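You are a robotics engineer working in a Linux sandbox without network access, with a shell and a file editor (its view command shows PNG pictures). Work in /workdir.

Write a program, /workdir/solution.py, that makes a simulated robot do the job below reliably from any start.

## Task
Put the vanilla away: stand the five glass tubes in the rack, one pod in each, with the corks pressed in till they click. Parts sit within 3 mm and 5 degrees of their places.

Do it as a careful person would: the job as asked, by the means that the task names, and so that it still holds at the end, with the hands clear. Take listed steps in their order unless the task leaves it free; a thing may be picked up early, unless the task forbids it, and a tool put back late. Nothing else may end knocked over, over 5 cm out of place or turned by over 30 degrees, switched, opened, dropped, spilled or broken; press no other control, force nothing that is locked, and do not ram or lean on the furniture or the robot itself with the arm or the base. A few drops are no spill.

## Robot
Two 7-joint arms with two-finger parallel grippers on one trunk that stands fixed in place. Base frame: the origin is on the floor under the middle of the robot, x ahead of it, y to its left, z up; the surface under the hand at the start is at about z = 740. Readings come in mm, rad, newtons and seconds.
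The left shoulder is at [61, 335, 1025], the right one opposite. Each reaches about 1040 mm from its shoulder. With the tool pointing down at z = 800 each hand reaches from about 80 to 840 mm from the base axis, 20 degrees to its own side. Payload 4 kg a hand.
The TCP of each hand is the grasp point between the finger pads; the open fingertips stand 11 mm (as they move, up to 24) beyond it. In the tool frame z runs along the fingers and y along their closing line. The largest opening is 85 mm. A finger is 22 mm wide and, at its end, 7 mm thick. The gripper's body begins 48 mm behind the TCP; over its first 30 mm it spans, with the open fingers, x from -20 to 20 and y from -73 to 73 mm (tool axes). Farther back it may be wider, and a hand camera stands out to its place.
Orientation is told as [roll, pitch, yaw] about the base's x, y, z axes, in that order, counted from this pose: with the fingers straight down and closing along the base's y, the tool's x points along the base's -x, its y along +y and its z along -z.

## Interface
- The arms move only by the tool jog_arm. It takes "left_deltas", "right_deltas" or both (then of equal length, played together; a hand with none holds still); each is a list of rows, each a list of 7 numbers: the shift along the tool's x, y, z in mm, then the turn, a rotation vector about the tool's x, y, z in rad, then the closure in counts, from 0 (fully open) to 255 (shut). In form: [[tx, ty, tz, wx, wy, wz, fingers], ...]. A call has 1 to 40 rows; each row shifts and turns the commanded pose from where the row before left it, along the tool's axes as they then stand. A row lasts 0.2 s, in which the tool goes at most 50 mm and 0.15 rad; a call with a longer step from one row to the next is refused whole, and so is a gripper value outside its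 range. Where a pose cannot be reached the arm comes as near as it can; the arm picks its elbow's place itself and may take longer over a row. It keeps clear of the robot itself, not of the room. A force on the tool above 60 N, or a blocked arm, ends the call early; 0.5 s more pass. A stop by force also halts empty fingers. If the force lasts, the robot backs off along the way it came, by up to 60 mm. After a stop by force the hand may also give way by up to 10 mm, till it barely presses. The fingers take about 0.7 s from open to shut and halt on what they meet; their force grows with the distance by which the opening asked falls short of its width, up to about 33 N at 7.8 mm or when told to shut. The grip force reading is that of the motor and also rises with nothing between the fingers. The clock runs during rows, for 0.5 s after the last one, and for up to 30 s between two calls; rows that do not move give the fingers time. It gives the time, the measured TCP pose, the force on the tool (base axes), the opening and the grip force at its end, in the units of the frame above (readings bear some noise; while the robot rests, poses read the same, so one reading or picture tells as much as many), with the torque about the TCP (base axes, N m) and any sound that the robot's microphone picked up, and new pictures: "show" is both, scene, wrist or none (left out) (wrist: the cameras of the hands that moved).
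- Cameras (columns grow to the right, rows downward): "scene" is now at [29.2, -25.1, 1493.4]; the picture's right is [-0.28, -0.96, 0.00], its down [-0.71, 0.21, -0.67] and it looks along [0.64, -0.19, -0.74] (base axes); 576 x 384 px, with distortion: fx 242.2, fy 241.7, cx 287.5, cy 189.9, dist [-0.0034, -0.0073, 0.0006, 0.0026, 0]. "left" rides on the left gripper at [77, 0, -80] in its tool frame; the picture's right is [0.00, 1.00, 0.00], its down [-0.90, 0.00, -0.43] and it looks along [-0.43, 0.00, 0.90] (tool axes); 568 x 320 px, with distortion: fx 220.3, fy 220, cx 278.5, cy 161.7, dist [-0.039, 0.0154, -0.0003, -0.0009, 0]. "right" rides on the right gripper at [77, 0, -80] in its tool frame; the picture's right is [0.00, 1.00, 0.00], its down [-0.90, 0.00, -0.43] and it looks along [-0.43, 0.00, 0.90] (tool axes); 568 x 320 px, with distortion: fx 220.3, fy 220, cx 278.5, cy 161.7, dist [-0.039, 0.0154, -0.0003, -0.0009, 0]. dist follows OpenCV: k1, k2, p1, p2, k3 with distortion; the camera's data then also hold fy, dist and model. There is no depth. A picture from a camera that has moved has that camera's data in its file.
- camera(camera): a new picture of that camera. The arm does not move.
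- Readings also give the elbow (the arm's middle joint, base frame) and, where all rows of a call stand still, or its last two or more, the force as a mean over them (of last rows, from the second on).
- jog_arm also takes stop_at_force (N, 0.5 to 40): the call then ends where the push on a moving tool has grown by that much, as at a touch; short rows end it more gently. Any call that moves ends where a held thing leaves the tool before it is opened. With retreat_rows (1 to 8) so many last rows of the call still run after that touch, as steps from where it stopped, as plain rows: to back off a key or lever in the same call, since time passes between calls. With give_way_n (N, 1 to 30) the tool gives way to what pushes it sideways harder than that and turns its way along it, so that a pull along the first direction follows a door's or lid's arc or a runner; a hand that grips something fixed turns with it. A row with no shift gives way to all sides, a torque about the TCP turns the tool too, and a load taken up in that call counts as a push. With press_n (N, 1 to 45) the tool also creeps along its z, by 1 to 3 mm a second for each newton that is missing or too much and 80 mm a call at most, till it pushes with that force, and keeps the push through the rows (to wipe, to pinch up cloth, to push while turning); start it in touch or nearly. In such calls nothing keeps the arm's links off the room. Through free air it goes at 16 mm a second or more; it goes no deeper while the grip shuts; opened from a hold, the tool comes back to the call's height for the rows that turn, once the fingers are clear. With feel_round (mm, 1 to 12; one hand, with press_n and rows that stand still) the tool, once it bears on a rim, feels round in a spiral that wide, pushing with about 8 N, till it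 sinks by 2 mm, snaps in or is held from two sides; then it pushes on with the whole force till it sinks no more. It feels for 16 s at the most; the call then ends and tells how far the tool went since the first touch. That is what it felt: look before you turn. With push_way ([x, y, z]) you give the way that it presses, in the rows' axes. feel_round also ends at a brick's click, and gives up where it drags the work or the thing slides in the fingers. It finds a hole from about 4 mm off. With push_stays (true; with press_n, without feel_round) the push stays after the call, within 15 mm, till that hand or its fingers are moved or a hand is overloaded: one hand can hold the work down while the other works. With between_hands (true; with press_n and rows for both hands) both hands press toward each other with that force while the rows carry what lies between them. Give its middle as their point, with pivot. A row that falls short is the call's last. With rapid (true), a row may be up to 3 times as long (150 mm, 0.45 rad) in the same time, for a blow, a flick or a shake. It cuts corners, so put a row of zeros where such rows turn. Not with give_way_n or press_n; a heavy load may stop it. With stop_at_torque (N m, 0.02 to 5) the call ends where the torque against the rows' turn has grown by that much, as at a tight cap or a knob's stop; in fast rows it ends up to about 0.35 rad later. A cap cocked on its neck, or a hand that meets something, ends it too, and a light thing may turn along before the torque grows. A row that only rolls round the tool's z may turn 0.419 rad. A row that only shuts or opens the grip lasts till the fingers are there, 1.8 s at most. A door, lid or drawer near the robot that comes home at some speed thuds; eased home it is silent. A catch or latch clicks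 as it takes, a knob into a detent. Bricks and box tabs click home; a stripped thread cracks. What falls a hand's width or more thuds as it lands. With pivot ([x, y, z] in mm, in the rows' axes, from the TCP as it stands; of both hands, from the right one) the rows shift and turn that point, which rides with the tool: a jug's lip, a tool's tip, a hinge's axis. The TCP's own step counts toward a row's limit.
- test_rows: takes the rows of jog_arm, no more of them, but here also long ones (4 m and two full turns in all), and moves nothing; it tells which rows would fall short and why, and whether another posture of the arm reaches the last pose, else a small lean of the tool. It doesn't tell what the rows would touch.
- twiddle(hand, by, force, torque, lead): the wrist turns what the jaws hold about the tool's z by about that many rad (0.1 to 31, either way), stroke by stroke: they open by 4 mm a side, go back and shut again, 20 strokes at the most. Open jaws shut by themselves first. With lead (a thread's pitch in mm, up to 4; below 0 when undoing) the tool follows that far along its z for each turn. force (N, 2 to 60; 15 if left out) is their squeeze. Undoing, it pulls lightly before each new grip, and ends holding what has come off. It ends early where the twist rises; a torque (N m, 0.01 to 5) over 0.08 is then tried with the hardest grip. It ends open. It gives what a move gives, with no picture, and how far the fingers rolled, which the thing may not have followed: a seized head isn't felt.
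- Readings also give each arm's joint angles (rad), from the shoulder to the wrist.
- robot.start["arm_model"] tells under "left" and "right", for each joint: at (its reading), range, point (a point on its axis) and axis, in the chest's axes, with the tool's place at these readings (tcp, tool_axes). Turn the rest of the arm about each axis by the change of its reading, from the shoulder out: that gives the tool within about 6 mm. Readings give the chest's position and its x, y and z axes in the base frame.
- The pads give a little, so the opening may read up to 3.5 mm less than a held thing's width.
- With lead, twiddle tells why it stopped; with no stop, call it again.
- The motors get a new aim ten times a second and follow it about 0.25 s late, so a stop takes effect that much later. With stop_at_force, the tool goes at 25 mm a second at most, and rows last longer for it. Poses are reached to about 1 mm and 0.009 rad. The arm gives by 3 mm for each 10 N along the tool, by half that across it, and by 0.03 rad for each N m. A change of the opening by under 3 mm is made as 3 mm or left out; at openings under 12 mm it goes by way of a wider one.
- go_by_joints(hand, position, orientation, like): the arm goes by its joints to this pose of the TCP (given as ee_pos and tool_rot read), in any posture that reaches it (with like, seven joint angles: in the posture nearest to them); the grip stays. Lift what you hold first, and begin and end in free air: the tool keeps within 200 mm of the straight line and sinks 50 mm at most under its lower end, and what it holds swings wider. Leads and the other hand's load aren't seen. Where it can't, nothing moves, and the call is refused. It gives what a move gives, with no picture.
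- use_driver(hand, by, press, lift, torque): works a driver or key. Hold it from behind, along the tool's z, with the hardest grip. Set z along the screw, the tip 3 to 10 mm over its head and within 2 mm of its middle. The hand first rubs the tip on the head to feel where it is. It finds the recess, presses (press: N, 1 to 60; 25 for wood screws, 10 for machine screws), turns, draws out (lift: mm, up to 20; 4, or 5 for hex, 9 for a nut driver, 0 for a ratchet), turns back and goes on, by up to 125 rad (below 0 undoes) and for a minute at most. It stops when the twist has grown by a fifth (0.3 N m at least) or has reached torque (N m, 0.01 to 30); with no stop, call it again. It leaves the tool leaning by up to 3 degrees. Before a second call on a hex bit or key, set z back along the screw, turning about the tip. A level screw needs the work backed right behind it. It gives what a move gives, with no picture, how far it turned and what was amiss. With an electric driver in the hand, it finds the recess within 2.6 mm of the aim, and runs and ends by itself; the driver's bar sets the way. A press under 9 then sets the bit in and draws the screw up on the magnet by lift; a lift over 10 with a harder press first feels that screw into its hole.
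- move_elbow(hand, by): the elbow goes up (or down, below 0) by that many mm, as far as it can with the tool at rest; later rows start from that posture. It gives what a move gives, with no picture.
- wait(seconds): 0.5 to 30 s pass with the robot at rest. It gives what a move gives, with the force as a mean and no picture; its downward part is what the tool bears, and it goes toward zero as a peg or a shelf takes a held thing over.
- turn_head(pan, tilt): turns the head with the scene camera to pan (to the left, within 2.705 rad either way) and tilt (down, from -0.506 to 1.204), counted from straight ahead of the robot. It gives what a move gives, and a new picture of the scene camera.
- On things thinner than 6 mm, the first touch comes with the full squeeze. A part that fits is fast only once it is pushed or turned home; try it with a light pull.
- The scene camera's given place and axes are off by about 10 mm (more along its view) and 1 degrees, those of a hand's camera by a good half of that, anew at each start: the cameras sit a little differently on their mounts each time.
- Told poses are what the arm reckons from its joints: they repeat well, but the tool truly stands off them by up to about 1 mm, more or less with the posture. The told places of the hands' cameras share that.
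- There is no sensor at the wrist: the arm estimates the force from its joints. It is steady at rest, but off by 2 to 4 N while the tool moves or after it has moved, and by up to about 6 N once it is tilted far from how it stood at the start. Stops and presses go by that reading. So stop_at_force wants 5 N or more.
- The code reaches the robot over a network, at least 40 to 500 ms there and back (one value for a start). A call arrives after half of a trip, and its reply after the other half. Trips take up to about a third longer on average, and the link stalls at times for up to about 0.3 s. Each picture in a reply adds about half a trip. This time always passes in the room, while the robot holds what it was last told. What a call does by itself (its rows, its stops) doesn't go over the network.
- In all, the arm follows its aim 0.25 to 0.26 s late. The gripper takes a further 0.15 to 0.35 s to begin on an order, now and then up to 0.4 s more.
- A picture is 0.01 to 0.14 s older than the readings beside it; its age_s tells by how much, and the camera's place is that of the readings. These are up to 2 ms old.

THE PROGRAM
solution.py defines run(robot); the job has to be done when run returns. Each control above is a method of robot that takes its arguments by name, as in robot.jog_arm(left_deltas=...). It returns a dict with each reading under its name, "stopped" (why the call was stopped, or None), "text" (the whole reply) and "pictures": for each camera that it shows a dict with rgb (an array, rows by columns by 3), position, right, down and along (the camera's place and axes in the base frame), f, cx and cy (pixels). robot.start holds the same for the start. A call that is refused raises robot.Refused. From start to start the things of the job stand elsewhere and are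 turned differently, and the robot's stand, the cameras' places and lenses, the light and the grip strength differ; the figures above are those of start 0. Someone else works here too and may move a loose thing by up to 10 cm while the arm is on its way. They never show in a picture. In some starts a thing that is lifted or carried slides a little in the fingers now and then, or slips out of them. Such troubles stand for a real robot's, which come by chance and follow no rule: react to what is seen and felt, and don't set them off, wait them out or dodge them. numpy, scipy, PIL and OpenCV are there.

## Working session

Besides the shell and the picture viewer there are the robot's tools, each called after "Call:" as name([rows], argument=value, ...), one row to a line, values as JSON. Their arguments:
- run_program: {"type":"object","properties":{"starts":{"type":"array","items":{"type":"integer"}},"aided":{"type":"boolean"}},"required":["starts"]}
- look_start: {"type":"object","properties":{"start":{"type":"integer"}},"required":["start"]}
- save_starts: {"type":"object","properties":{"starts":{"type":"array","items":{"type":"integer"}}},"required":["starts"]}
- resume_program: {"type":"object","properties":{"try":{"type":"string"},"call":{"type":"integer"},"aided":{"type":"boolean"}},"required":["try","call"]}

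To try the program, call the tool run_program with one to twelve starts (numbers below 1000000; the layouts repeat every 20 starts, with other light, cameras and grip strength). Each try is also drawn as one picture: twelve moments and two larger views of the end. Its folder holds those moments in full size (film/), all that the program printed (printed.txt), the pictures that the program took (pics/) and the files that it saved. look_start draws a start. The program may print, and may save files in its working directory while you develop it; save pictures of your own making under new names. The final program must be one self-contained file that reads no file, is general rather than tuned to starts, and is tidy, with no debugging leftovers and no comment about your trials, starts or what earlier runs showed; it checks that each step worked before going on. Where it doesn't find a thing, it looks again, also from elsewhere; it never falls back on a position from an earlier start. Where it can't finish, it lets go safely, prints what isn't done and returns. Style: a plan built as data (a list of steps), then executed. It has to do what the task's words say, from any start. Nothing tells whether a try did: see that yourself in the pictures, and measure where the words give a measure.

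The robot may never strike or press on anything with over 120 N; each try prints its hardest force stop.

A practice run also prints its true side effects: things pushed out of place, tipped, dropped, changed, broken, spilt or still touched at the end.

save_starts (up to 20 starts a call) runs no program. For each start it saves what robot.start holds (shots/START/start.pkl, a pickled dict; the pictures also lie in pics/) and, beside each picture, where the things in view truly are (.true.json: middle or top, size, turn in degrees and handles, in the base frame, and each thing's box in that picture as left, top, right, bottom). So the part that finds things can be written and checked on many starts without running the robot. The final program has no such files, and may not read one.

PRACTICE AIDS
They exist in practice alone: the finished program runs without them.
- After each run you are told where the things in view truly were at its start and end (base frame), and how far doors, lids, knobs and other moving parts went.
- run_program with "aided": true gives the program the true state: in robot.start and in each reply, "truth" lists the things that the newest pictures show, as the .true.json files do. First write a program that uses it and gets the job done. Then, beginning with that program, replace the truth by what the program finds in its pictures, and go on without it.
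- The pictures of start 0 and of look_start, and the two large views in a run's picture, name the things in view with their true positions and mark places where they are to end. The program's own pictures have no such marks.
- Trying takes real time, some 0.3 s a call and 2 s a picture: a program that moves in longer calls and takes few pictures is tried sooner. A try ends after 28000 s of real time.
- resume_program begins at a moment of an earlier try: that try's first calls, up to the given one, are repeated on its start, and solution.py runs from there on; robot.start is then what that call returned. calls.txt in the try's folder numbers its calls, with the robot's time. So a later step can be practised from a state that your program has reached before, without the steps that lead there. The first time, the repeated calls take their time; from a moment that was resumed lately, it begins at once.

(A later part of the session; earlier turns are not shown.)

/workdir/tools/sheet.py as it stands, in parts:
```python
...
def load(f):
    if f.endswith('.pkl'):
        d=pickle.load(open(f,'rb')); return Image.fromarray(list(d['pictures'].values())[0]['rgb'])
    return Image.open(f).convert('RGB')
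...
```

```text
298 439.2 jog r insert 1 [605.5, 101.2, 939.9] w 26.3 F [0.8, -0.5, 16.0] [0.34, 1.02, -0.96, 0.89, 0.84, 1.31, -0.33]  
299 440.1 jog r insert 1 [605.5, 100.9, 939.6] w 26.3 F [0.3, 0.2, 18.7] [0.34, 1.01, -0.96, 0.9, 0.85, 1.3, -0.33]  
300 440.9 jog r insert 1 [605.6, 101.2, 938.2] w 26.3 F [0.2, 0.3, 21.1] [0.34, 1.01, -0.96, 0.9, 0.85, 1.29, -0.34]  {'heard': 'snap'}
301 441.8 jog r insert 1 [603.9, 99.6, 939.0] w 26.3 F [1.1, 1.4, -0.9] [0.35, 1.02, -0.96, 0.88, 0.83, 1.32, -0.32]  
302 443.0 jog r release 1 [604.1, 100.1, 940.4] w 35.3 F [0.3, 0.8, -0.4] [0.35, 1.02, -0.96, 0.87, 0.83, 1.33, -0.32]  
303 444.1 jog r release 2 [602.9, 100.5, 984.4] w 35.3 F [0.5, 0.8, -1.1] [0.38, 0.99, -0.99, 0.77, 0.84, 1.44, -0.28]  
305 448.8 jog l park 19 [471.1, 420.2, 1000.9] w 9.4 F [0.7, -1.4, 0.4] [-0.71, 0.18, -0.52, 1.87, 0.05, 0.85, 0.19]  
     planned [-1.3, 0.41, -1.39, 1.89, 0.51, 0.95, -0.28] miss [1.435 0.002] h 996.7164445504818
306 451.9 jog r park 12 [470.0, -419.6, 999.6] w 35.3 F [-0.2, 0.4, -1.1] [-1.25, 0.42, -1.32, 1.87, 0.5, 0.93, -0.25]  
     planned [-1.3, 0.41, -1.39, 1.89, 0.51, 0.95, -0.28] miss [0.566 0.009] h 984.2
      MOVED 10 cork [610.0, -93.0, 829.0] -43.0 5 -> [605.0, 53.0, 920.0] 8.0 0
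      MOVED 11 cork [605.0, 53.0, 920.0] 8.0 0 -> [605.0, 5.0, 920.0] -150.0 0
      MOVED 12 cork [605.0, 5.0, 920.0] -150.0 0 -> [604.0, 101.0, 920.0] -82.0 0
      MOVED 13 cork [604.0, 101.0, 920.0] -82.0 0 -> [607.0, -91.0, 920.0] 43.0 0
      MOVED 14 cork [607.0, -91.0, 920.0] 43.0 0 -> [607.0, -43.0, 920.0] -9.0 0
Traceback (most recent call last):
  File "solution.py", line 525, in run
    for cam in ('scene', 'right'): J.shot(cam, 'done_' + kind)
                                   ~~~~~~^^^^^^^^^^^^^^^^^^^^^
  File "solution.py", line 410, in shot
    s.robot.tag = tag; s.robot.camera(camera=cam)
                       ~~~~~~~~~~~~~~^^^^^^^^^^^^
  File "solution.py", line 389, in call
    if dist(a['centre'], b['centre']) > 1.8 or abs(a['tilt'] - b['tilt']) > 1: print('      MOVED', i, KIND[b['name']], a['centre'], a['yaw'], a['tilt'], '->', b['centre'], b['yaw'], b['tilt'])
                                                                                                       ~~~~^^^^^^^^^^^
KeyError: 'pod board'

start 10: the program crashed; ended at 414 s after 271 calls; force stops 0; side effects: none; picture: runs/008_start10/film.png
truly, at the start (base frame, mm): tube rack middle [540.0, -54.0, 784.0], turned -89.0 degrees; glass tube middle [561.0, 380.0, 766.0], turned -81.0 degrees; whole vanilla pod middle [604.0, -247.0, 764.0], turned -91.0 degrees; glass tube middle [570.0, 324.0, 766.0], turned -81.0 degrees; whole vanilla pod middle [604.0, -295.0, 764.0], turned -91.0 degrees; glass tube middle [579.0, 269.0, 766.0], turned -81.0 degrees; whole vanilla pod middle [603.0, -343.0, 764.0], turned -91.0 degrees; glass tube middle [588.0, 214.0, 766.0], turned -81.0 degrees; whole vanilla pod middle [602.0, -391.0, 764.0], turned -91.0 degrees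; glass tube middle [597.0, 159.0, 766.0], turned -81.0 degrees; whole vanilla pod middle [602.0, -439.0, 764.0], turned -91.0 degrees; cork stopper middle [496.0, -336.0, 763.0], turned -38.0 degrees; cork stopper middle [628.0, -163.0, 753.0], turned -97.0 degrees; cork stopper middle [422.0, -332.0, 753.0], turned -81.0 degrees; cork stopper middle [436.0, -174.0, 753.0], turned -21.0 degrees; cork stopper middle [423.0, -513.0, 753.0], turned 23.0 degrees
truly, at the end (base frame, mm): tube rack middle [540.0, -54.0, 784.0], turned -89.0 degrees; glass tube middle [539.0, 41.0, 838.0], turned -144.0 degrees; whole vanilla pod middle [540.0, 38.0, 829.0], turned -43.0 degrees; glass tube middle [539.0, -6.0, 838.0], turned -136.0 degrees; whole vanilla pod middle [542.0, -8.0, 829.0], turned -34.0 degrees; glass tube middle [540.0, -55.0, 838.0], turned -134.0 degrees; whole vanilla pod middle [542.0, -57.0, 829.0], turned -34.0 degrees; glass tube middle [542.0, -102.0, 838.0], turned -133.0 degrees; whole vanilla pod middle [544.0, -104.0, 829.0], turned -33.0 degrees; glass tube middle [541.0, -150.0, 838.0], turned -132.0 degrees; whole vanilla pod middle [543.0, -152.0, 829.0], turned -32.0 degrees; cork stopper middle [539.0, -6.0, 920.0], turned 7.0 degrees; cork stopper middle [541.0, -150.0, 920.0], turned -85.0 degrees; cork stopper middle [540.0, -55.0, 920.0], turned -39.0 degrees; cork stopper middle [443.0, -76.0, 753.0], turned 28.0 degrees; cork stopper middle [423.0, -513.0, 753.0], turned 23.0 degrees
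01, 1.42, 0.78, 1.1, -0.43]  
263 404.5 jog r insert 1 [538.1, -6.5, 942.6] w 26.4 F [-1.6, -0.5, 20.9] [0.05, 0.79, -1.01, 1.43, 0.78, 1.09, -0.43]  
264 405.4 jog r insert 1 [538.3, -6.4, 940.8] w 26.4 F [-0.9, -2.3, 24.0] [0.05, 0.79, -1.01, 1.43, 0.78, 1.09, -0.43]  {'heard': 'snap'}
265 406.3 jog r insert 1 [536.5, -8.7, 941.0] w 26.4 F [-0.7, 0.2, -0.4] [0.05, 0.79, -1.01, 1.42, 0.76, 1.11, -0.42]  
266 407.6 jog r release 1 [536.5, -8.7, 941.3] w 35.5 F [-1.1, 0.0, -0.4] [0.05, 0.79, -1.01, 1.42, 0.76, 1.11, -0.42]  
267 408.7 jog r release 2 [535.6, -8.4, 986.6] w 35.5 F [0.3, 0.3, 0.8] [0.04, 0.75, -1.06, 1.34, 0.73, 1.22, -0.38]  
270 413.2 jog r look_cork 15 [419.0, -514.1, 843.9] w 38.4 F [0.0, 1.2, 0.5] [-1.18, 0.61, -0.88, 2.1, 0.76, 0.55, -0.2]  
     planned [-1.24, 0.61, -0.97, 2.13, 0.81, 0.58, -0.27] miss [1.701 0.004] h 943.1940664102733
      MOVED 10 cork [543.0, -152.0, 829.0] -32.0 5 -> [539.0, -6.0, 920.0] 7.0 0
      MOVED 11 cork [539.0, -6.0, 920.0] 7.0 0 -> [541.0, -150.0, 920.0] -85.0 0
      MOVED 12 cork [541.0, -150.0, 920.0] -85.0 0 -> [540.0, -55.0, 920.0] -39.0 0
      MOVED 13 cork [540.0, -55.0, 920.0] -39.0 0 -> [443.0, -76.0, 753.0] 28.0 180
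      MOVED 14 cork [443.0, -76.0, 753.0] 28.0 180 -> [423.0, -513.0, 753.0] 23.0 0
Traceback (most recent call last):
  File "solution.py", line 517, in run
    try: J.item(kind, k); break
         ~~~~~~^^^^^^^^^
  File "solution.py", line 468, in item
    P = s.pick(arm, kind, lambda: min(s.loose(kind), key=lambda P: o * P.centre[1]))
  File "solution.py", line 437, in pick
    s.travel(arm, within_reach(arm.side, p + UP * 70, R), R); s.shot(arm.side, 'pre_' + kind)
                                                              ~~~~~~^^^^^^^^^^^^^^^^^^^^^^^^^
  File "solution.py", line 410, in shot
    s.robot.tag = tag; s.robot.camera(camera=cam)
                       ~~~~~~~~~~~~~~^^^^^^^^^^^^
  File "solution.py", line 389, in call
    if dist(a['centre'], b['centre']) > 1.8 or abs(a['tilt'] - b['tilt']) > 1: print('      MOVED', i, KIND[b['name']], a['centre'], a['yaw'], a['tilt'], '->', b['centre'], b['yaw'], b['tilt'])
                                                                                                       ~~~~^^^^^^^^^^^
KeyError: 'pod board'

start 11: the program ran to its end; ended at 473 s after 295 calls; force stops 0; side effects: none; picture: runs/008_start11/film.png
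truly, at the start (base frame, mm): tube rack middle [565.0, 2.0, 784.0], turned -90.0 degrees; glass tube middle [575.0, 436.0, 766.0], turned -94.0 degrees; whole vanilla pod middle [627.0, -195.0, 764.0], turned -88.0 degrees; glass tube middle [571.0, 380.0, 766.0], turned -94.0 degrees; whole vanilla pod middle [629.0, -243.0, 764.0], turned -88.0 degrees; glass tube middle [567.0, 325.0, 766.0], turned -94.0 degrees; whole vanilla pod middle [630.0, -291.0, 764.0], turned -88.0 degrees; glass tube middle [563.0, 269.0, 766.0], turned -94.0 degrees; whole vanilla pod middle [632.0, -338.0, 764.0], turned -88.0 degrees; glass tube middle [559.0, 213.0, 766.0], turned -94.0 degrees; whole vanilla pod middle [634.0, -386.0, 764.0], turned -88.0 degrees; cork stopper middle [656.0, -18.0, 753.0], turned -149.0 degrees; cork stopper middle [649.0, -89.0, 753.0], turned 99.0 degrees; cork stopper middle [614.0, -448.0, 753.0], turned -179.0 degrees; cork stopper middle [391.0, -174.0, 753.0], turned -38.0 degrees; cork stopper middle [529.0, -422.0, 763.0], turned -54.0 degrees
truly, at the end (base frame, mm): tube rack middle [565.0, 2.0, 784.0], turned -90.0 degrees; glass tube middle [565.0, 99.0, 838.0], turned -140.0 degrees; whole vanilla pod middle [568.0, 96.0, 829.0], turned -44.0 degrees; glass tube middle [564.0, 50.0, 838.0], turned -136.0 degrees; whole vanilla pod middle [568.0, 47.0, 829.0], turned -46.0 degrees; glass tube middle [564.0, 2.0, 838.0], turned -133.0 degrees; whole vanilla pod middle [564.0, -1.0, 829.0], turned -43.0 degrees; glass tube middle [565.0, -46.0, 838.0], turned -135.0 degrees; whole vanilla pod middle [568.0, -48.0, 829.0], turned -44.0 degrees; glass tube middle [564.0, -94.0, 838.0], turned -134.0 degrees; whole vanilla pod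 middle [567.0, -96.0, 829.0], turned -44.0 degrees; cork stopper middle [564.0, -94.0, 920.0], turned 163.0 degrees; cork stopper middle [565.0, -46.0, 921.0], turned 141.0 degrees; cork stopper middle [614.0, -448.0, 753.0], turned -179.0 degrees; cork stopper middle [564.0, 2.0, 920.0], turned 6.0 degrees; cork stopper middle [564.0, 50.0, 920.0], turned -16.0 degrees
.16, 0.54, 1.19, -0.29] miss [2.226 0.006] h 988.1940664102733
276 448.0 jog r insert 1 [562.9, 49.1, 958.7] w 26.4 F [-1.3, -0.7, 0.4] [0.22, 0.85, -0.93, 1.17, 0.74, 1.22, -0.39]  
277 450.0 jog r insert 6 [563.0, 49.4, 937.7] w 26.4 F [-0.2, -0.4, 2.9] [0.22, 0.87, -0.91, 1.21, 0.75, 1.16, -0.4]  
278 451.4 jog r insert 3 [563.7, 50.3, 937.2] w 26.4 F [-0.9, -1.0, 12.5] [0.22, 0.86, -0.91, 1.22, 0.75, 1.15, -0.41]  
279 452.4 jog r insert 1 [564.1, 50.9, 936.9] w 26.4 F [-1.7, -0.8, 15.5] [0.22, 0.86, -0.91, 1.22, 0.76, 1.14, -0.41]  
280 453.4 jog r insert 1 [564.6, 50.8, 936.7] w 26.4 F [-2.3, -1.7, 18.9] [0.22, 0.86, -0.91, 1.22, 0.76, 1.14, -0.41]  
281 454.5 jog r insert 1 [564.8, 50.9, 935.1] w 26.4 F [-2.1, -1.3, 20.1] [0.21, 0.87, -0.93, 1.23, 0.78, 1.14, -0.42]  {'heard': 'snap'}
282 455.5 jog r insert 1 [563.0, 49.2, 935.5] w 26.4 F [-0.7, 0.6, -0.6] [0.22, 0.87, -0.93, 1.22, 0.77, 1.16, -0.41]  
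      MOVED 3 tube [566.0, 51.0, 838.0] -136.0 1 -> [564.0, 50.0, 838.0] -136.0 1
283 456.9 jog r release 1 [563.0, 49.3, 936.7] w 34.9 F [-1.4, 0.5, 0.3] [0.22, 0.87, -0.93, 1.21, 0.77, 1.16, -0.41]  
284 458.2 jog r release 2 [561.8, 49.1, 981.8] w 34.9 F [-1.3, -0.4, -1.1] [0.23, 0.83, -0.94, 1.13, 0.72, 1.26, -0.36]  
SETBACK cork 4 no grasp
290 462.0 jog r trouble 1 [562.2, 48.9, 981.5] w 29.9 F [-1.1, -0.7, -0.8] [0.23, 0.83, -0.94, 1.13, 0.72, 1.26, -0.36]  
291 463.0 jog r trouble 1 [562.9, 49.3, 1012.1] w 29.9 F [-1.2, 0.5, -2.0] [0.24, 0.81, -0.94, 1.06, 0.7, 1.34, -0.33]  
292 467.6 jog l park 19 [470.0, 419.9, 999.6] w 10.4 F [0.8, 0.1, 0.7] [-0.76, 0.19, -0.58, 1.87, 0.06, 0.86, 0.17]  
     planned [-1.3, 0.41, -1.39, 1.89, 0.51, 0.95, -0.28] miss [0.412 0.006] h 996.7164445504818
293 471.4 jog r park 11 [471.7, -418.8, 999.7] w 29.9 F [-0.6, -0.8, -1.0] [-1.16, 0.34, -1.14, 1.86, 0.36, 0.89, -0.11]  
     planned [-1.3, 0.41, -1.39, 1.89, 0.51, 0.95, -0.28] miss [2.102 0.01 ] h 1000.0
[('rack', [565.0, 2.0, 784.0], 0), ('tube', [565.0, 99.0, 838.0], 0), ('pod', [568.0, 96.0, 829.0], 4), ('tube', [564.0, 50.0, 838.0], 0), ('pod', [568.0, 47.0, 829.0], 4), ('tube', [564.0, 2.0, 838.0], 0), ('pod', [564.0, -1.0, 829.0], 5), ('tube', [565.0, -46.0, 838.0], 0), ('pod', [568.0, -48.0, 829.0], 4), ('tube', [564.0, -94.0, 838.0], 0), ('pod', [567.0, -96.0, 829.0], 5), ('cork', [564.0, -94.0, 920.0], 0), ('cork', [565.0, -46.0, 921.0], 0), ('cork', [614.0, -448.0, 753.0], 66), ('cork', [564.0, 2.0, 920.0], 0), ('cork', [564.0, 50.0, 920.0], 0)]

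start 12: the program crashed; ended at 478 s after 268 calls; force stops 0; side effects: vanilla cork is still touched; picture: runs/008_start12/film.png
truly, at the start (base frame, mm): tube rack middle [540.0, -37.0, 784.0], turned -93.0 degrees; glass tube middle [618.0, 388.0, 766.0], turned -102.0 degrees; whole vanilla pod middle [604.0, -256.0, 764.0], turned -77.0 degrees; glass tube middle [607.0, 333.0, 766.0], turned -102.0 degrees; whole vanilla pod middle [615.0, -303.0, 764.0], turned -77.0 degrees; glass tube middle [595.0, 278.0, 766.0], turned -102.0 degrees; whole vanilla pod middle [625.0, -349.0, 764.0], turned -77.0 degrees; glass tube middle [583.0, 223.0, 766.0], turned -102.0 degrees; whole vanilla pod middle [636.0, -396.0, 764.0], turned -77.0 degrees; glass tube middle [572.0, 169.0, 766.0], turned -102.0 degrees; whole vanilla pod middle [647.0, -443.0, 764.0], turned -77.0 degrees; cork stopper middle [476.0, -363.0, 763.0], turned -116.0 degrees; cork stopper middle [655.0, -111.0, 753.0], turned -93.0 degrees; cork stopper middle [426.0, -302.0, 753.0], turned 37.0 degrees; cork stopper middle [486.0, -308.0, 763.0], turned -19.0 degrees; cork stopper middle [549.0, -517.0, 753.0], turned -151.0 degrees
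truly, at the end (base frame, mm): tube rack middle [540.0, -38.0, 784.0], turned -93.0 degrees; glass tube middle [545.0, 57.0, 838.0], turned -139.0 degrees; whole vanilla pod middle [545.0, 55.0, 829.0], turned -47.0 degrees; glass tube middle [542.0, 10.0, 838.0], turned -139.0 degrees; whole vanilla pod middle [545.0, 7.0, 829.0], turned -37.0 degrees; glass tube middle [539.0, -37.0, 838.0], turned -137.0 degrees; whole vanilla pod middle [542.0, -40.0, 829.0], turned -33.0 degrees; glass tube middle [537.0, -85.0, 838.0], turned -144.0 degrees; whole vanilla pod middle [539.0, -88.0, 829.0], turned -40.0 degrees; glass tube middle [534.0, -134.0, 838.0], turned -144.0 degrees; whole vanilla pod middle [536.0, -137.0, 829.0], turned -42.0 degrees; cork stopper middle [541.0, 9.0, 958.0], turned -80.0 degrees; cork stopper middle [534.0, -134.0, 920.0], turned -62.0 degrees; cork stopper middle [537.0, -85.0, 920.0], turned 71.0 degrees; cork stopper middle [539.0, -37.0, 920.0], turned 24.0 degrees; cork stopper middle [549.0, -517.0, 753.0], turned -151.0 degrees
.0, -37.0, 920.0] 24.0 0
256 459.7 jog r release 2 [536.1, -41.4, 988.1] w 35.1 F [-1.9, 0.2, 0.5] [0.01, 0.65, -0.92, 1.42, 0.6, 1.12, -0.33]  
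258 463.6 jog r look_cork 11 [472.5, -364.2, 856.1] w 38.2 F [-0.2, -0.8, -1.0] [-0.61, 0.5, -0.68, 2.09, 0.63, 0.51, -0.51]  
     planned [-0.79, 0.6, -0.99, 2.11, 0.91, 0.65, -0.79] miss [3.199 0.004] h 973.1940664102733
260 465.9 jog r pre_cork 3 [472.6, -363.9, 785.8] w 38.2 F [-0.2, 1.1, 0.8] [-0.39, 0.62, -0.39, 2.16, 0.83, 0.27, -0.7]  
262 468.4 jog r grip 1 [472.9, -363.8, 786.3] w 26.9 F [-0.6, 0.6, 1.3] [-0.39, 0.61, -0.39, 2.16, 0.84, 0.27, -0.7]  
      HELD 11 cork [-1.7  0.3 22.5] tilt 0 tool x from up 77.8
263 469.7 jog r lift 2 [472.5, -363.7, 831.8] w 26.9 F [-1.0, -0.3, 0.2] [-0.55, 0.54, -0.6, 2.12, 0.73, 0.44, -0.6]  
265 471.8 jog l watch 2 [510.7, 152.5, 996.8] w 9.4 F [0.0, 1.5, 2.2] [-0.88, 0.59, -1.35, 2.02, 0.41, 0.39, 1.91]  
     planned [-0.87, 0.46, -1.26, 2.05, 0.02, 0.37, 2.25] miss [0.508 0.005] h 996.7164445504818
266 475.9 jog r carry 14 [538.7, 7.3, 980.0] w 26.9 F [-0.8, -0.6, -0.1] [0.14, 0.72, -0.91, 1.32, 0.65, 1.16, -0.41]  
     planned [0.17, 0.67, -0.81, 1.34, 0.56, 1.13, -0.36] miss [4.103 0.006] h 988.1940664102733
      MOVED 12 cork [534.0, -134.0, 920.0] -62.0 0 -> [537.0, -85.0, 920.0] 71.0 0
      MOVED 13 cork [537.0, -85.0, 920.0] 71.0 0 -> [539.0, -37.0, 920.0] 24.0 0
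      MOVED 14 cork [539.0, -37.0, 920.0] 24.0 0 -> [549.0, -517.0, 753.0] -151.0 0
Traceback (most recent call last):
  File "solution.py", line 517, in run
    try: J.item(kind, k); break
         ~~~~~~^^^^^^^^^
  File "solution.py", line 477, in item
    s.shot(side, 'held_' + kind); s.shot(eye, 'seen_' + kind)
                                  ~~~~~~^^^^^^^^^^^^^^^^^^^^^
  File "solution.py", line 410, in shot
    s.robot.tag = tag; s.robot.camera(camera=cam)
                       ~~~~~~~~~~~~~~^^^^^^^^^^^^
  File "solution.py", line 389, in call
    if dist(a['centre'], b['centre']) > 1.8 or abs(a['tilt'] - b['tilt']) > 1: print('      MOVED', i, KIND[b['name']], a['centre'], a['yaw'], a['tilt'], '->', b['centre'], b['yaw'], b['tilt'])
                                                                                                       ~~~~^^^^^^^^^^^
KeyError: 'tube board'

start 13: the program crashed; ended at 143 s after 86 calls; force stops 0; side effects: vanilla tube is still touched; picture: runs/008_start13/film.png
truly, at the start (base frame, mm): tube rack middle [598.0, 10.0, 784.0], turned -90.0 degrees; glass tube middle [627.0, 425.0, 766.0], turned -83.0 degrees; whole vanilla pod middle [648.0, -200.0, 764.0], turned -90.0 degrees; glass tube middle [634.0, 369.0, 766.0], turned -83.0 degrees; whole vanilla pod middle [648.0, -248.0, 764.0], turned -90.0 degrees; glass tube middle [641.0, 313.0, 766.0], turned -83.0 degrees; whole vanilla pod middle [648.0, -296.0, 764.0], turned -90.0 degrees; glass tube middle [648.0, 258.0, 766.0], turned -83.0 degrees; whole vanilla pod middle [648.0, -344.0, 764.0], turned -90.0 degrees; glass tube middle [654.0, 202.0, 766.0], turned -83.0 degrees; whole vanilla pod middle [648.0, -392.0, 764.0], turned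 -90.0 degrees; cork stopper middle [547.0, -371.0, 763.0], turned 102.0 degrees; cork stopper middle [490.0, -452.0, 753.0], turned 167.0 degrees; cork stopper middle [601.0, -467.0, 753.0], turned 116.0 degrees; cork stopper middle [672.0, -88.0, 753.0], turned 105.0 degrees; cork stopper middle [437.0, -212.0, 753.0], turned -2.0 degrees
truly, at the end (base frame, mm): tube rack middle [598.0, 10.0, 784.0], turned -90.0 degrees; glass tube middle [627.0, 425.0, 766.0], turned -83.0 degrees; whole vanilla pod middle [648.0, -200.0, 764.0], turned -90.0 degrees; glass tube middle [598.0, 60.0, 931.0], turned -134.0 degrees; whole vanilla pod middle [648.0, -248.0, 764.0], turned -90.0 degrees; glass tube middle [598.0, 11.0, 838.0], turned -135.0 degrees; whole vanilla pod middle [648.0, -296.0, 764.0], turned -90.0 degrees; glass tube middle [598.0, -38.0, 838.0], turned -135.0 degrees; whole vanilla pod middle [648.0, -344.0, 764.0], turned -90.0 degrees; glass tube middle [598.0, -86.0, 838.0], turned -136.0 degrees; whole vanilla pod middle [648.0, -392.0, 764.0], turned -90.0 degrees; cork stopper middle [547.0, -371.0, 763.0], turned 102.0 degrees; cork stopper middle [490.0, -452.0, 753.0], turned 167.0 degrees; cork stopper middle [601.0, -467.0, 753.0], turned 116.0 degrees; cork stopper middle [437.0, -212.0, 753.0], turned -2.0 degrees; pod board middle [608.0, -295.0, 751.0], turned -90.0 degrees
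6, -0.55, 2.14, 0.69, -1.44, 0.61]  
73 126.7 jog l release 1 [586.9, 22.0, 862.6] w 32.8 F [-2.7, 1.1, -4.1] [-0.16, 1.36, -0.55, 2.14, 0.68, -1.44, 0.61]  
74 128.4 jog l release 2 [558.8, 50.5, 869.2] w 32.8 F [-4.3, 0.9, -5.9] [-0.22, 1.36, -0.51, 2.25, 0.74, -1.5, 0.65]  
76 132.8 jog l look_tube 18 [658.7, 372.7, 852.3] w 35.5 F [-0.4, 1.0, 0.6] [-0.29, 0.91, -0.48, 1.16, 0.4, 1.16, -0.3]  
     planned [-0.37, 0.94, -0.65, 1.17, 0.55, 1.2, -0.4] miss [1.918 0.003] h 890.5
78 134.2 jog l pre_tube 3 [658.5, 372.8, 781.3] w 35.5 F [-1.0, 0.6, -0.7] [-0.28, 1.0, -0.44, 1.22, 0.43, 1.01, -0.33]  
80 135.7 jog l grip 1 [658.5, 373.0, 781.4] w 23.8 F [-1.3, 0.6, -0.6] [-0.28, 1.0, -0.44, 1.22, 0.43, 1.01, -0.33]  
      HELD 3 tube [-24.7   0.   14.4] tilt 90 tool x from up 90.0
81 136.6 jog l lift 2 [658.4, 373.2, 826.7] w 23.8 F [-1.1, 1.5, -2.3] [-0.28, 0.94, -0.45, 1.19, 0.4, 1.1, -0.3]  
83 137.7 jog r watch 2 [559.7, -83.4, 957.6] w 10.1 F [1.1, -2.3, 0.7] [-0.31, 0.51, -0.78, 1.94, -0.08, 0.21, 2.24]  
     planned [-0.45, 0.57, -1.01, 1.96, 0.57, 0.24, 1.61] miss [1.113 0.004] h 956.7164445504818
84 142.9 jog l carry 21 [587.5, 70.4, 956.0] w 23.8 F [-3.2, 1.9, -5.2] [-0.34, 1.11, -0.63, 2.27, 0.7, -1.29, 0.51]  
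      HELD 3 tube [-24.    0.   14.7] tilt 0 tool x from up 0.2
     planned [-0.3, 1.07, -0.59, 2.29, 0.68, -1.33, 0.47] miss [1.786 0.004] h 965.5
      MOVED 14 cork [672.0, -88.0, 753.0] 105.0 0 -> [437.0, -212.0, 753.0] -2.0 0
Traceback (most recent call last):
  File "solution.py", line 517, in run
    try: J.item(kind, k); break
         ~~~~~~^^^^^^^^^
  File "solution.py", line 477, in item
    s.shot(side, 'held_' + kind); s.shot(eye, 'seen_' + kind)
                                  ~~~~~~^^^^^^^^^^^^^^^^^^^^^
  File "solution.py", line 410, in shot
    s.robot.tag = tag; s.robot.camera(camera=cam)
                       ~~~~~~~~~~~~~~^^^^^^^^^^^^
  File "solution.py", line 389, in call
    if dist(a['centre'], b['centre']) > 1.8 or abs(a['tilt'] - b['tilt']) > 1: print('      MOVED', i, KIND[b['name']], a['centre'], a['yaw'], a['tilt'], '->', b['centre'], b['yaw'], b['tilt'])
                                                                                                       ~~~~^^^^^^^^^^^
KeyError: 'pod board'
```

```bash
cd /workdir; du -sh runs; df -h . | tail -1; for d in runs/008_*; do echo "== $d $(ls $d/v*.pkl 2>/dev/null | wc -l)"; grep -nE "SLID|SETBACK|thud|left the tool|blocked|above 60" $d/printed.txt | cut -c1-220 | head -20; done
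```

```text
2.6G	runs
/dev/vda        252G  5.5G   76G   7% /
== runs/008_start10 105
135:138 238.0 jog r release 1 [529.8, -18.3, 936.0] w 18.4 F [-2.2, -1.7, 3.0] [-0.38, 1.25, -0.75, 2.28, 0.82, -1.15, 0.64]  {'heard': 'thud'}
151:155 263.6 jog r release 1 [531.0, -66.4, 935.9] w 18.4 F [-1.1, -1.1, 2.7] [-0.61, 1.33, -0.88, 2.3, 0.91, -0.94, 0.7]  {'heard': 'thud'}
161:      SLID 8 pod [-28.   -0.2  16.1] tilt 90 tool x from up 90.1
168:171 289.7 jog r release 1 [531.7, -114.7, 936.3] w 18.0 F [-3.1, -2.4, 3.1] [-0.88, 1.49, -1.06, 2.28, 0.97, -0.62, 0.78]  {'heard': 'thud'}
216:SETBACK cork 1 empty
219:SETBACK cork 1 no grasp
249:      SLID 11 cork [-1.5 -0.  22.5] tilt 0 tool x from up 78.4
== runs/008_start11 108
81:      SLID 3 tube [-25.5   0.4  14.9] tilt 0 tool x from up 0.0
83:      SLID 3 tube [-24.6   0.4  13.6] tilt 0 tool x from up 0.0
112:      SLID 2 pod [-26.8   0.9  13.6] tilt 90 tool x from up 89.8
114:      SLID 2 pod [-27.    0.7  15.6] tilt 90 tool x from up 89.7
134:      SLID 4 pod [-29.2   0.5  14.7] tilt 1 tool x from up 0.3
209:      SLID 11 cork [-3.   0.3 17.1] tilt 1 tool x from up 76.5
211:      SLID 11 cork [-1.8  0.7 14.9] tilt 1 tool x from up 76.6
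213:      SLID 11 cork [-1.5  0.8 12.2] tilt 2 tool x from up 76.5
215:      SLID 11 cork [-0.9  0.3  9.3] tilt 1 tool x from up 76.5
225:      SLID 12 cork [ 0.1  1.2 21.5] tilt 0 tool x from up 89.8
234:      SLID 12 cork [-0.3  0.7 20. ] tilt 1 tool x from up 89.0
238:      SLID 12 cork [-0.2 -0.1 17.5] tilt 1 tool x from up 88.6
240:      SLID 12 cork [-0.2  0.5 15.5] tilt 1 tool x from up 88.5
242:      SLID 12 cork [-0.6  0.1 12.5] tilt 1 tool x from up 88.5
244:      SLID 12 cork [-0.6  0.3  9.7] tilt 1 tool x from up 88.5
255:      SLID 14 cork [ 0.2  1.3 18.8] tilt 1 tool x from up 77.7
259:      SLID 14 cork [-1.   0.6 17.8] tilt 1 tool x from up 77.6
267:      SLID 14 cork [-0.   0.6 15. ] tilt 1 tool x from up 76.3
279:      SLID 15 cork [-1.8 -0.6 17.3] tilt 1 tool x from up 77.8
283:      SLID 15 cork [-1.1  1.  16.5] tilt 1 tool x from up 77.6
== runs/008_start12 101
119:121 234.6 jog r release 1 [532.2, 47.2, 936.5] w 17.9 F [0.0, -5.0, 3.4] [0.2, 1.15, -0.53, 2.31, 0.26, -1.69, 0.53]  {'heard': 'thud'}
135:137 265.1 jog r release 1 [533.8, -2.6, 937.1] w 17.9 F [0.9, -4.7, 3.1] [-0.28, 1.26, -0.76, 2.3, 0.67, -1.27, 0.72]  {'heard': 'thud'}
167:170 325.3 jog r release 1 [528.7, -97.8, 936.5] w 17.9 F [0.9, -3.9, 2.7] [-0.74, 1.44, -0.96, 2.35, 0.85, -0.89, 0.88]  {'heard': 'thud'}
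183:187 355.5 jog r release 1 [524.4, -146.2, 936.9] w 17.9 F [0.8, -4.2, 2.2] [-0.9, 1.41, -0.94, 2.35, 1.03, -0.8, 0.73]  {'heard': 'thud'}
200:      SLID 12 cork [ 0.1 -0.3 23.9] tilt 0 tool x from up 77.7
203:      SLID 12 cork [-1.3 -0.6 22.6] tilt 0 tool x from up 77.7
207:      SLID 12 cork [-0.9 -0.4 20.7] tilt 2 tool x from up 76.7
212:      SLID 12 cork [-0.1 -0.3 18.8] tilt 0 tool x from up 77.6
259:      SLID 14 cork [-0.  -0.1 19.4] tilt 1 tool x from up 76.4
== runs/008_start13 35
== runs/008_start2 113
249:      SLID 13 cork [ 1.9 -0.  17.6] tilt 0 tool x from up 78.2
262:      SLID 15 cork [ 0.6 -0.7 19.8] tilt 1 tool x from up 78.2
== runs/008_start3 117
35:      SLID 9 tube [-26.1   0.   13.9] tilt 0 tool x from up 0.0
120:125 196.9 jog r release 1 [589.5, 39.8, 937.2] w 18.2 F [-0.9, -0.6, 3.4] [0.08, 1.14, -0.6, 2.17, 0.31, -1.48, 0.53]  {'heard': 'thud'}
144:150 234.1 jog r lift 2 [705.3, -333.7, 823.2] w 0.0 F [0.4, -1.1, 0.5] [-0.13, 1.03, -0.33, 0.94, 0.3, 1.21, -0.09] stopped in row 2 (right hand): the held thing left the tool; the commanded pose is now the measured 
146:SETBACK pod 2 stopped in row 2 (right hand): the held thing left the tool; the commanded pose is now the measured one
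158:      SLID 6 pod [-28.9  -0.6  15.3] tilt 1 tool x from up 0.6
178:185 278.9 jog r release 1 [578.8, -104.8, 935.3] w 18.2 F [-1.4, 0.5, 3.0] [-0.43, 1.22, -0.67, 2.33, 0.7, -1.35, 0.66]  {'heard': 'thud'}
194:202 301.7 jog r release 1 [576.7, -152.5, 935.8] w 18.2 F [-2.7, -0.8, 4.0] [-0.61, 1.23, -0.69, 2.34, 0.83, -1.23, 0.65]  {'heard': 'thud'}
216:      SLID 12 cork [-1.1 -1.  20. ] tilt 1 tool x from up 76.7
221:      SLID 12 cork [-0.8 -1.2 18.1] tilt 1 tool x from up 77.6
233:SETBACK cork 1 no grasp
254:      SLID 15 cork [-0.3 -0.7 20.2] tilt 1 tool x from up 78.1
276:      SLID 11 cork [-1.4 -0.7 19.3] tilt 1 tool x from up 76.8
291:      SLID 13 cork [-1.2 -0.8 24.1] tilt 0 tool x from up 78.1
295:      SLID 13 cork [-1.8 -1.2 27.2] tilt 0 tool x from up 78.0
== runs/008_start4 110
148:      SLID 6 pod [-28.6  -0.1  13.9] tilt 1 tool x from up 0.1
164:      SLID 8 pod [-28.4  -0.5  14.7] tilt 1 tool x from up 0.3
202:      SLID 14 cork [-1.7 -1.4 20.8] tilt 0 tool x from up 78.1
204:      SLID 14 cork [-0.3 -0.1 20.5] tilt 0 tool x from up 78.1
210:      SLID 14 cork [-1.1 -0.6 18.5] tilt 1 tool x from up 76.9
212:      SLID 14 cork [-0.8  0.1 15.9] tilt 1 tool x from up 77.0
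214:      SLID 14 cork [ 0.2  0.2 13.5] tilt 2 tool x from up 76.9
216:      SLID 14 cork [-0.1 -0.2 11.4] tilt 1 tool x from up 76.9
222:SETBACK cork 1 no grasp
242:      SLID 11 cork [-0.5 -0.5 15.6] tilt 2 tool x from up 76.8
247:      SLID 11 cork [-0.2 -0.2 13.7] tilt 0 tool x from up 78.0
267:      SLID 13 cork [-1.4 -0.1 20.6] tilt 1 tool x from up 76.2
272:      SLID 13 cork [-0.4 -0.5 18.3] tilt 1 tool x from up 77.5
== runs/008_start5 111
96:      SLID 1 tube [-24.6  -0.2  14.1] tilt 0 tool x from up 0.0
116:      SLID 2 pod [-26.    0.1  13.1] tilt 2 tool x from up 0.2
120:126 201.7 jog r release 1 [635.5, 145.5, 936.1] w 18.0 F [-2.8, -1.2, 5.1] [0.28, 1.12, -0.5, 1.84, 0.26, -1.23, 0.37]  {'heard': 'thud'}
148:      SLID 6 pod [-26.1   0.1  13.6] tilt 2 tool x from up 0.6
168:175 268.0 jog r release 1 [636.3, 0.6, 935.1] w 18.0 F [-3.2, -2.7, 5.6] [-0.14, 1.15, -0.62, 2.06, 0.57, -1.22, 0.45]  {'heard': 'thud'}
201:      SLID 14 cork [-1.4  0.1 22.5] tilt 2 tool x from up 78.3
205:      SLID 14 cork [-0.3  1.  21.8] tilt 1 tool x from up 78.3
216:      SLID 14 cork [-0.3  0.9 16.7] tilt 15 tool x from up 77.6
257:      SLID 12 cork [ 0.9  1.5 17.8] tilt 1 tool x from up 77.9
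294:SETBACK cork 4 no place
== runs/008_start6 1
== runs/008_start7 111
34:      SLID 9 tube [-24.9   0.7  14.7] tilt 1 tool x from up 0.1
79:      SLID 3 tube [-26.5   0.4  16.1] tilt 1 tool x from up 0.0
228:      SLID 11 cork [ 0.1 -0.7 16.3] tilt 1 tool x from up 76.5
230:      SLID 11 cork [ 0.6 -0.3 14.5] tilt 1 tool x from up 76.5
255:      SLID 15 cork [ 0.5 -0.1 17.3] tilt 0 tool x from up 78.2
280:      SLID 14 cork [-0.7  0.4 17.7] tilt 0 tool x from up 77.9
300:      SLID 12 cork [-0.4  0.1 17.1] tilt 1 tool x from up 76.8
302:      SLID 12 cork [-0.4  0.1 13.3] tilt 0 tool x from up 76.8
304:      SLID 12 cork [ 0.4 -0.5 11.4] tilt 1 tool x from up 76.7
306:      SLID 12 cork [ 1.8 -0.1  8.2] tilt 1 tool x from up 76.7
== runs/008_start8 113
115:      SLID 2 pod [-25.3  -2.1  15.6] tilt 1 tool x from up 0.2
119:125 209.2 jog r release 1 [598.8, 44.2, 935.3] w 18.0 F [0.1, -0.2, 2.0] [0.26, 1.06, -0.35, 2.14, 0.26, -1.52, 0.3]  {'heard': 'thud'}
131:      SLID 4 pod [-24.4  -2.8  16.1] tilt 1 tool x from up 0.0
147:      SLID 6 pod [-23.8  -1.9  15.6] tilt 1 tool x from up 0.0
151:158 256.3 jog r release 1 [589.3, -48.1, 935.1] w 18.4 F [-0.3, 0.6, 2.9] [-0.24, 1.21, -0.68, 2.28, 0.52, -1.41, 0.66]  {'heard': 'thud'}
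163:      SLID 8 pod [-24.9  -2.1  16.2] tilt 1 tool x from up 0.0
167:174 280.3 jog r release 1 [585.7, -97.0, 934.6] w 18.0 F [-0.4, -1.2, 3.0] [-0.4, 1.22, -0.68, 2.32, 0.66, -1.35, 0.66]  {'heard': 'thud'}
179:      SLID 10 pod [-26.   -1.7  15. ] tilt 1 tool x from up 0.3
206:      SLID 12 cork [ 0.9 -0.8 17.6] tilt 1 tool x from up 77.0
246:      SLID 13 cork [ 0.5 -0.3 18. ] tilt 1 tool x from up 76.6
295:      SLID 11 cork [-1.4 -0.6 19.5] tilt 1 tool x from up 76.9
== runs/008_start9 112
121:      SLID 2 pod [-29.6  -0.4  14.5] tilt 1 tool x from up 0.2
208:      SLID 14 cork [-1.2 -0.6 17.6] tilt 1 tool x from up 77.2
231:      SLID 15 cork [-1.6  0.  20.1] tilt 0 tool x from up 77.7
263:      SLID 11 cork [-1.8 -0.9 23.5] tilt 1 tool x from up 78.0
```

```bash
cd /workdir && for n in 3 4 10 11 12; do echo "== $n"; grep -nE -B2 -A1 "MOVED .* cork \[[0-9.]+, [-0-9.]+, 7" runs/008_start$n/printed.txt | cut -c1-200 | head -30; done
```

```text
== 3
225-228 336.6 jog r release 2 [585.4, -144.5, 985.3] w 35.3 F [-0.7, -0.4, -0.6] [-0.28, 0.73, -1.09, 1.4, 0.69, 1.18, -0.21]  
226-230 339.1 jog r look_cork 8 [717.3, -119.3, 844.9] w 38.0 F [-0.1, -0.9, 1.5] [0.05, 1.06, -0.74, 1.02, 0.81, 1.12, -0.75]  
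227:      MOVED 14 cork [720.0, -119.0, 753.0] -95.0 0 -> [759.0, -97.0, 753.0] -94.0 0
228-     planned [0.09, 1.01, -0.62, 1.04, 0.69, 1.08, -0.7] miss [1.745 0.003] h 943.1940664102733
229:      MOVED 14 cork [759.0, -97.0, 753.0] -94.0 0 -> [767.0, -93.0, 753.0] -91.0 0
230-232 340.4 jog r look_cork 2 [763.9, -93.0, 844.4] w 38.0 F [-0.8, -1.2, 1.7] [0.17, 1.19, -0.72, 0.67, 0.78, 1.26, -0.62]  
231:      MOVED 14 cork [767.0, -93.0, 753.0] -91.0 0 -> [807.0, -71.0, 753.0] -88.0 0
232-     planned [0.2, 1.14, -0.57, 0.69, 0.64, 1.23, -0.58] miss [1.221 0.003] h 843.1940664102733
== 4
== 10
210-     planned [-0.22, 0.61, -0.97, 2.14, 1.04, 0.73, -1.45] miss [1.608 0.003] h 943.1940664102733
211-216 356.5 jog r pre_cork 3 [434.3, -165.6, 783.0] w 44.0 F [-1.8, 9.5, 17.5] [0.25, 0.61, -0.3, 2.18, 1.0, 0.3, -1.43]  
212:      MOVED 14 cork [436.0, -174.0, 753.0] -21.0 0 -> [438.0, -164.0, 754.0] -19.0 5
213:      MOVED 14 cork [438.0, -164.0, 754.0] -19.0 5 -> [436.0, -173.0, 755.0] -18.0 38
214-218 358.3 jog r grip 1 [432.2, -174.3, 773.8] w 0.0 F [-1.1, 0.2, 1.4] [0.26, 0.63, -0.28, 2.18, 1.01, 0.31, -1.44]  
215:      MOVED 14 cork [436.0, -173.0, 755.0] -18.0 38 -> [443.0, -76.0, 753.0] 28.0 180
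216-SETBACK cork 1 empty
--
264-      MOVED 12 cork [541.0, -150.0, 920.0] -85.0 0 -> [540.0, -55.0, 920.0] -39.0 0
265-      MOVED 13 cork [540.0, -55.0, 920.0] -39.0 0 -> [443.0, -76.0, 753.0] 28.0 180
266:      MOVED 14 cork [443.0, -76.0, 753.0] 28.0 180 -> [423.0, -513.0, 753.0] 23.0 0
267-Traceback (most recent call last):
== 11
== 12
```

```bash
cd /workdir && sed -n 138,162p runs/008_start3/printed.txt | cut -c1-230; echo; sed -n 206,216p runs/008_start10/printed.txt | cut -c1-250; echo; sed -n 196,225p runs/008_start5/printed.txt | cut -c1-200; python - <<'E'
import json
for n in range(20):
    T=json.load(open(f'shots/{n}/pics/000_scene.true.json'))['things']
    for t in T:
        if t['name'].startswith('cork') and t['tilt']>1: print(n,t)
E
```

```text
142 224.5 jog r release 2 [554.9, -32.6, 946.2] w 18.2 F [-1.1, 0.4, 2.7] [-0.13, 1.16, -0.63, 2.37, 0.46, -1.55, 0.64]  
145 229.9 jog r look_pod 20 [705.1, -334.2, 847.7] w 22.1 F [-0.7, -0.9, 0.8] [-0.12, 1.0, -0.3, 0.92, 0.27, 1.26, -0.08]  
     planned [-0.23, 1.04, -0.6, 0.92, 0.53, 1.31, -0.21] miss [2.064 0.003] h 968.5
147 231.3 jog r pre_pod 3 [705.1, -333.7, 779.0] w 22.1 F [0.8, -0.9, 0.5] [-0.13, 1.08, -0.32, 0.98, 0.31, 1.12, -0.11]  
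149 232.8 jog r grip 1 [704.6, -333.3, 778.1] w 7.6 F [0.5, -1.0, 0.1] [-0.13, 1.08, -0.32, 0.98, 0.31, 1.12, -0.11]  
      HELD 6 pod [-24.6  -0.6  14.2] tilt 90 tool x from up 90.2
150 234.1 jog r lift 2 [705.3, -333.7, 823.2] w 0.0 F [0.4, -1.1, 0.5] [-0.13, 1.03, -0.33, 0.94, 0.3, 1.21, -0.09] stopped in row 2 (right hand): the held thing left the tool; the commanded pose is now the measured one 
      MOVED 6 pod [680.0, -334.0, 764.0] -88.0 90 -> [661.0, -335.0, 764.0] -89.0 91
SETBACK pod 2 stopped in row 2 (right hand): the held thing left the tool; the commanded pose is now the measured one
154 235.8 jog r trouble 1 [705.2, -333.8, 823.0] w 30.0 F [0.4, -1.3, 0.5] [-0.13, 1.03, -0.33, 0.94, 0.3, 1.21, -0.09]  
155 236.7 jog r trouble 1 [705.4, -333.9, 853.7] w 30.0 F [-0.1, -1.0, 1.3] [-0.13, 1.0, -0.33, 0.91, 0.29, 1.27, -0.08]  
156 238.1 jog r look_pod 1 [687.7, -335.0, 848.5] w 22.1 F [1.4, -0.8, 0.0] [-0.14, 0.96, -0.32, 1.02, 0.28, 1.21, -0.13]  
     planned [-0.26, 1.0, -0.62, 1.03, 0.54, 1.26, -0.27] miss [0.727 0.003] h 848.0287850261933
158 240.2 jog r pre_pod 3 [687.8, -335.4, 778.7] w 22.1 F [-0.3, -1.1, 0.5] [-0.14, 1.04, -0.3, 1.08, 0.29, 1.06, -0.14]  
160 241.7 jog r grip 1 [687.9, -335.3, 778.7] w 7.6 F [-0.3, -1.1, 0.4] [-0.14, 1.04, -0.3, 1.08, 0.29, 1.06, -0.14]  
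      HELD 6 pod [-26.8  -0.8  14.8] tilt 91 tool x from up 90.2
161 242.9 jog r lift 2 [687.8, -335.1, 824.0] w 7.6 F [-1.7, -0.9, -0.1] [-0.14, 0.98, -0.3, 1.04, 0.27, 1.15, -0.13]  
163 244.1 jog l watch 2 [565.3, 97.1, 1047.7] w 9.2 F [-3.1, 2.0, 1.4] [-0.52, 0.46, -1.01, 1.75, -0.01, 0.54, 2.21]  
     planned [-0.61, 0.48, -1.14, 1.77, 0.13, 0.54, 2.08] miss [1.011 0.   ] h 1046.7164445504818
164 249.8 jog r carry 20 [583.6, -56.7, 1033.7] w 7.6 F [-0.8, -0.5, 2.5] [-0.36, 0.94, -0.85, 2.33, 0.42, -1.23, 0.56]  
      SLID 6 pod [-28.9  -0.6  15.3] tilt 1 tool x from up 0.6
     planned [-0.28, 0.86, -0.72, 2.36, 0.43, -1.29, 0.44] miss [0.443 0.004] h 1023.0287850261933
167 250.9 jog r insert 1 [583.5, -56.6, 1019.4] w 7.6 F [-1.3, 0.3, 3.0] [-0.34, 0.99, -0.82, 2.33, 0.44, -1.26, 0.58]  
168 255.0 jog r insert 9 [583.5, -56.6, 934.6] w 7.6 F [-1.1, -1.1, 2.6] [-0.29, 1.23, -0.69, 2.29, 0.58, -1.4, 0.68]  
169 256.2 jog r release 1 [583.6, -56.7, 935.0] w 18.2 F [-1.7, -1.2, 2.6] [-0.29, 1.23, -0.69, 2.29, 0.58, -1.4, 0.68]  

      MOVED 10 pod [545.0, -152.0, 829.0] -33.0 4 -> [543.0, -152.0, 829.0] -33.0 5
211 350.7 jog r release 1 [537.8, -152.9, 940.1] w 35.5 F [-0.2, 0.1, 0.6] [-0.28, 0.63, -0.93, 1.65, 0.56, 0.94, -0.08]  
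212 351.9 jog r release 2 [537.5, -152.7, 985.5] w 35.5 F [-1.0, 0.8, 0.8] [-0.3, 0.58, -0.97, 1.56, 0.5, 1.05, -0.03]  
214 354.9 jog r look_cork 9 [431.9, -174.4, 844.2] w 38.4 F [-2.1, 0.6, 0.6] [0.05, 0.49, -0.56, 2.12, 0.76, 0.54, -1.18]  
     planned [-0.22, 0.61, -0.97, 2.14, 1.04, 0.73, -1.45] miss [1.608 0.003] h 943.1940664102733
216 356.5 jog r pre_cork 3 [434.3, -165.6, 783.0] w 44.0 F [-1.8, 9.5, 17.5] [0.25, 0.61, -0.3, 2.18, 1.0, 0.3, -1.43]  
      MOVED 14 cork [436.0, -174.0, 753.0] -21.0 0 -> [438.0, -164.0, 754.0] -19.0 5
      MOVED 14 cork [438.0, -164.0, 754.0] -19.0 5 -> [436.0, -173.0, 755.0] -18.0 38
218 358.3 jog r grip 1 [432.2, -174.3, 773.8] w 0.0 F [-1.1, 0.2, 1.4] [0.26, 0.63, -0.28, 2.18, 1.01, 0.31, -1.44]  
      MOVED 14 cork [436.0, -173.0, 755.0] -18.0 38 -> [443.0, -76.0, 753.0] 28.0 180
SETBACK cork 1 empty

204 304.3 jog r lift 2 [714.6, -103.9, 819.2] w 26.8 F [0.3, 0.1, -1.1] [0.08, 1.1, -0.74, 1.02, 0.84, 1.09, -0.78]  
206 308.8 jog l watch 19 [609.7, 105.4, 997.6] w 9.2 F [2.9, -1.8, 1.1] [-0.42, 0.58, -0.9, 1.74, 0.16, 0.42, 2.06]  
     planned [-0.47, 0.58, -0.97, 1.76, 0.23, 0.42, 2.0] miss [1.113 0.006] h 996.7164445504818
207 311.4 jog r carry 10 [644.5, -42.0, 977.3] w 26.8 F [0.7, -0.2, 0.6] [0.05, 0.92, -1.02, 1.0, 0.78, 1.35, -0.15]  
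     planned [0.14, 0.81, -0.69, 1.02, 0.49, 1.25, -0.02] miss [2.582 0.008] h 958.1940664102733
      SLID 14 cork [-1.4  0.1 22.5] tilt 2 tool x from up 78.3
210 312.4 jog r insert 1 [643.7, -41.2, 962.4] w 26.8 F [0.5, 0.1, 0.9] [0.04, 0.94, -1.01, 1.03, 0.78, 1.31, -0.16]  
211 314.0 jog r insert 6 [644.2, -41.0, 953.4] w 26.8 F [-0.7, 0.8, 1.4] [0.04, 0.94, -1.0, 1.04, 0.78, 1.29, -0.17] stopped in row 5 (right hand): the force on the tool changed by as much as was aske
      MOVED 10 pod [648.0, -40.0, 829.0] -45.0 3 -> [651.0, -39.0, 829.0] -44.0 3
      SLID 14 cork [-0.3  1.  21.8] tilt 1 tool x from up 78.3
212 315.2 jog r insert 3 [644.6, -41.3, 953.1] w 26.8 F [0.9, 0.6, 9.7] [0.04, 0.94, -1.0, 1.06, 0.79, 1.27, -0.17]  
213 315.9 jog r insert 1 [644.7, -40.9, 952.8] w 26.8 F [0.7, 0.1, 14.3] [0.04, 0.93, -1.0, 1.06, 0.79, 1.27, -0.17]  
214 316.7 jog r insert 1 [645.1, -40.5, 952.6] w 26.8 F [0.6, 0.1, 17.0] [0.04, 0.93, -1.0, 1.06, 0.79, 1.27, -0.17]  
215 317.5 jog r insert 1 [645.4, -40.5, 952.3] w 26.8 F [-0.6, -0.8, 20.4] [0.04, 0.93, -1.0, 1.07, 0.79, 1.26, -0.18]  
216 318.3 jog r insert 1 [645.7, -40.2, 951.8] w 26.8 F [-1.6, -0.9, 22.8] [0.04, 0.93, -1.0, 1.07, 0.79, 1.25, -0.18]  
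      HELD 14 cork [-0.7  1.7 21.2] tilt 4 tool x from up 77.2
217 319.0 jog r insert 1 [647.1, -39.7, 950.4] w 26.8 F [0.1, -0.9, 25.4] [0.04, 0.93, -0.99, 1.07, 0.79, 1.25, -0.18]  
      HELD 14 cork [-0.4  1.  19.8] tilt 8 tool x from up 77.1
218 319.8 jog r insert 1 [644.9, -38.4, 939.4] w 26.4 F [0.8, 1.2, 15.1] [0.04, 0.95, -0.99, 1.09, 0.79, 1.24, -0.18]  
      MOVED 10 pod [652.0, -39.0, 829.0] -45.0 4 -> [647.0, -40.0, 829.0] -47.0 5
      SLID 14 cork [-0.3  0.9 16.7] tilt 15 tool x from up 77.6
219 320.5 jog r insert 1 [644.2, -39.9, 940.0] w 26.4 F [0.9, 2.9, -1.3] [0.04, 0.95, -0.99, 1.08, 0.78, 1.25, -0.18]  
220 321.7 jog r release 1 [643.9, -41.2, 940.4] w 34.8 F [0.4, 0.8, 0.3] [0.04, 0.95, -0.99, 1.08, 0.78, 1.25, -0.17]  
      MOVED 9 tube [647.0, -37.0, 839.0] -137.0 2 -> [648.0, -35.0, 838.0] -139.0 0
      MOVED 10 pod [647.0, -41.0, 829.0] -48.0 6 -> [652.0, -37.0, 829.0] -50.0 3
      MOVED 14 cork [648.0, -38.0, 924.0] -37.0 14 -> [650.0, -33.0, 923.0] -38.0 15
221 322.8 jog r release 2 [643.9, -40.8, 985.9] w 34.8 F [0.4, 0.7, 0.6] [0.06, 0.91, -1.0, 0.98, 0.74, 1.35, -0.13]  
223 325.1 jog r look_cork 8 [545.1, -295.5, 852.5] w 38.0 F [-0.2, -0.2, -0.3] [-0.46, 0.69, -0.81, 1.86, 0.82, 0.72, -0.79]  
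     planned [-0.48, 0.68, -0.86, 1.88, 0.86, 0.75, -0.84] miss [1.926 0.007] h 893.1940664102733
225 326.5 jog r pre_cork 3 [544.6, -294.8, 783.0] w 38.0 F [-0.1, -0.1, 0.3] [-0.34, 0.78, -0.63, 1.91, 0.97, 0.55, -0.94]  
4 {'name': 'cork stopper', 'centre': [654.0, -104.0, 753.0], 'size': [27.0, 27.0, 27.0], 'yaw': 4.0, 'tilt': 69, 'foot_top_z': [731.0, 775.0], 'box': [335, 174, 345, 183]}
11 {'name': 'cork stopper', 'centre': [614.0, -448.0, 753.0], 'size': [27.0, 27.0, 27.0], 'yaw': -179.0, 'tilt': 66, 'foot_top_z': [733.0, 773.0], 'box': [408, 165, 418, 173]}
13 {'name': 'cork stopper', 'centre': [490.0, -452.0, 753.0], 'size': [27.0, 27.0, 27.0], 'yaw': 167.0, 'tilt': 65, 'foot_top_z': [730.0, 775.0], 'box': [392, 200, 402, 208]}
17 {'name': 'cork stopper', 'centre': [738.0, -415.0, 753.0], 'size': [27.0, 27.0, 27.0], 'yaw': -89.0, 'tilt': 180, 'foot_top_z': [740.0, 767.0], 'box': [392, 169, 400, 177]}
19 {'name': 'cork stopper', 'centre': [688.0, -251.0, 753.0], 'size': [27.0, 27.0, 27.0], 'yaw': -150.0, 'tilt': 69, 'foot_top_z': [731.0, 775.0], 'box': [321, 159, 330, 166]}
```

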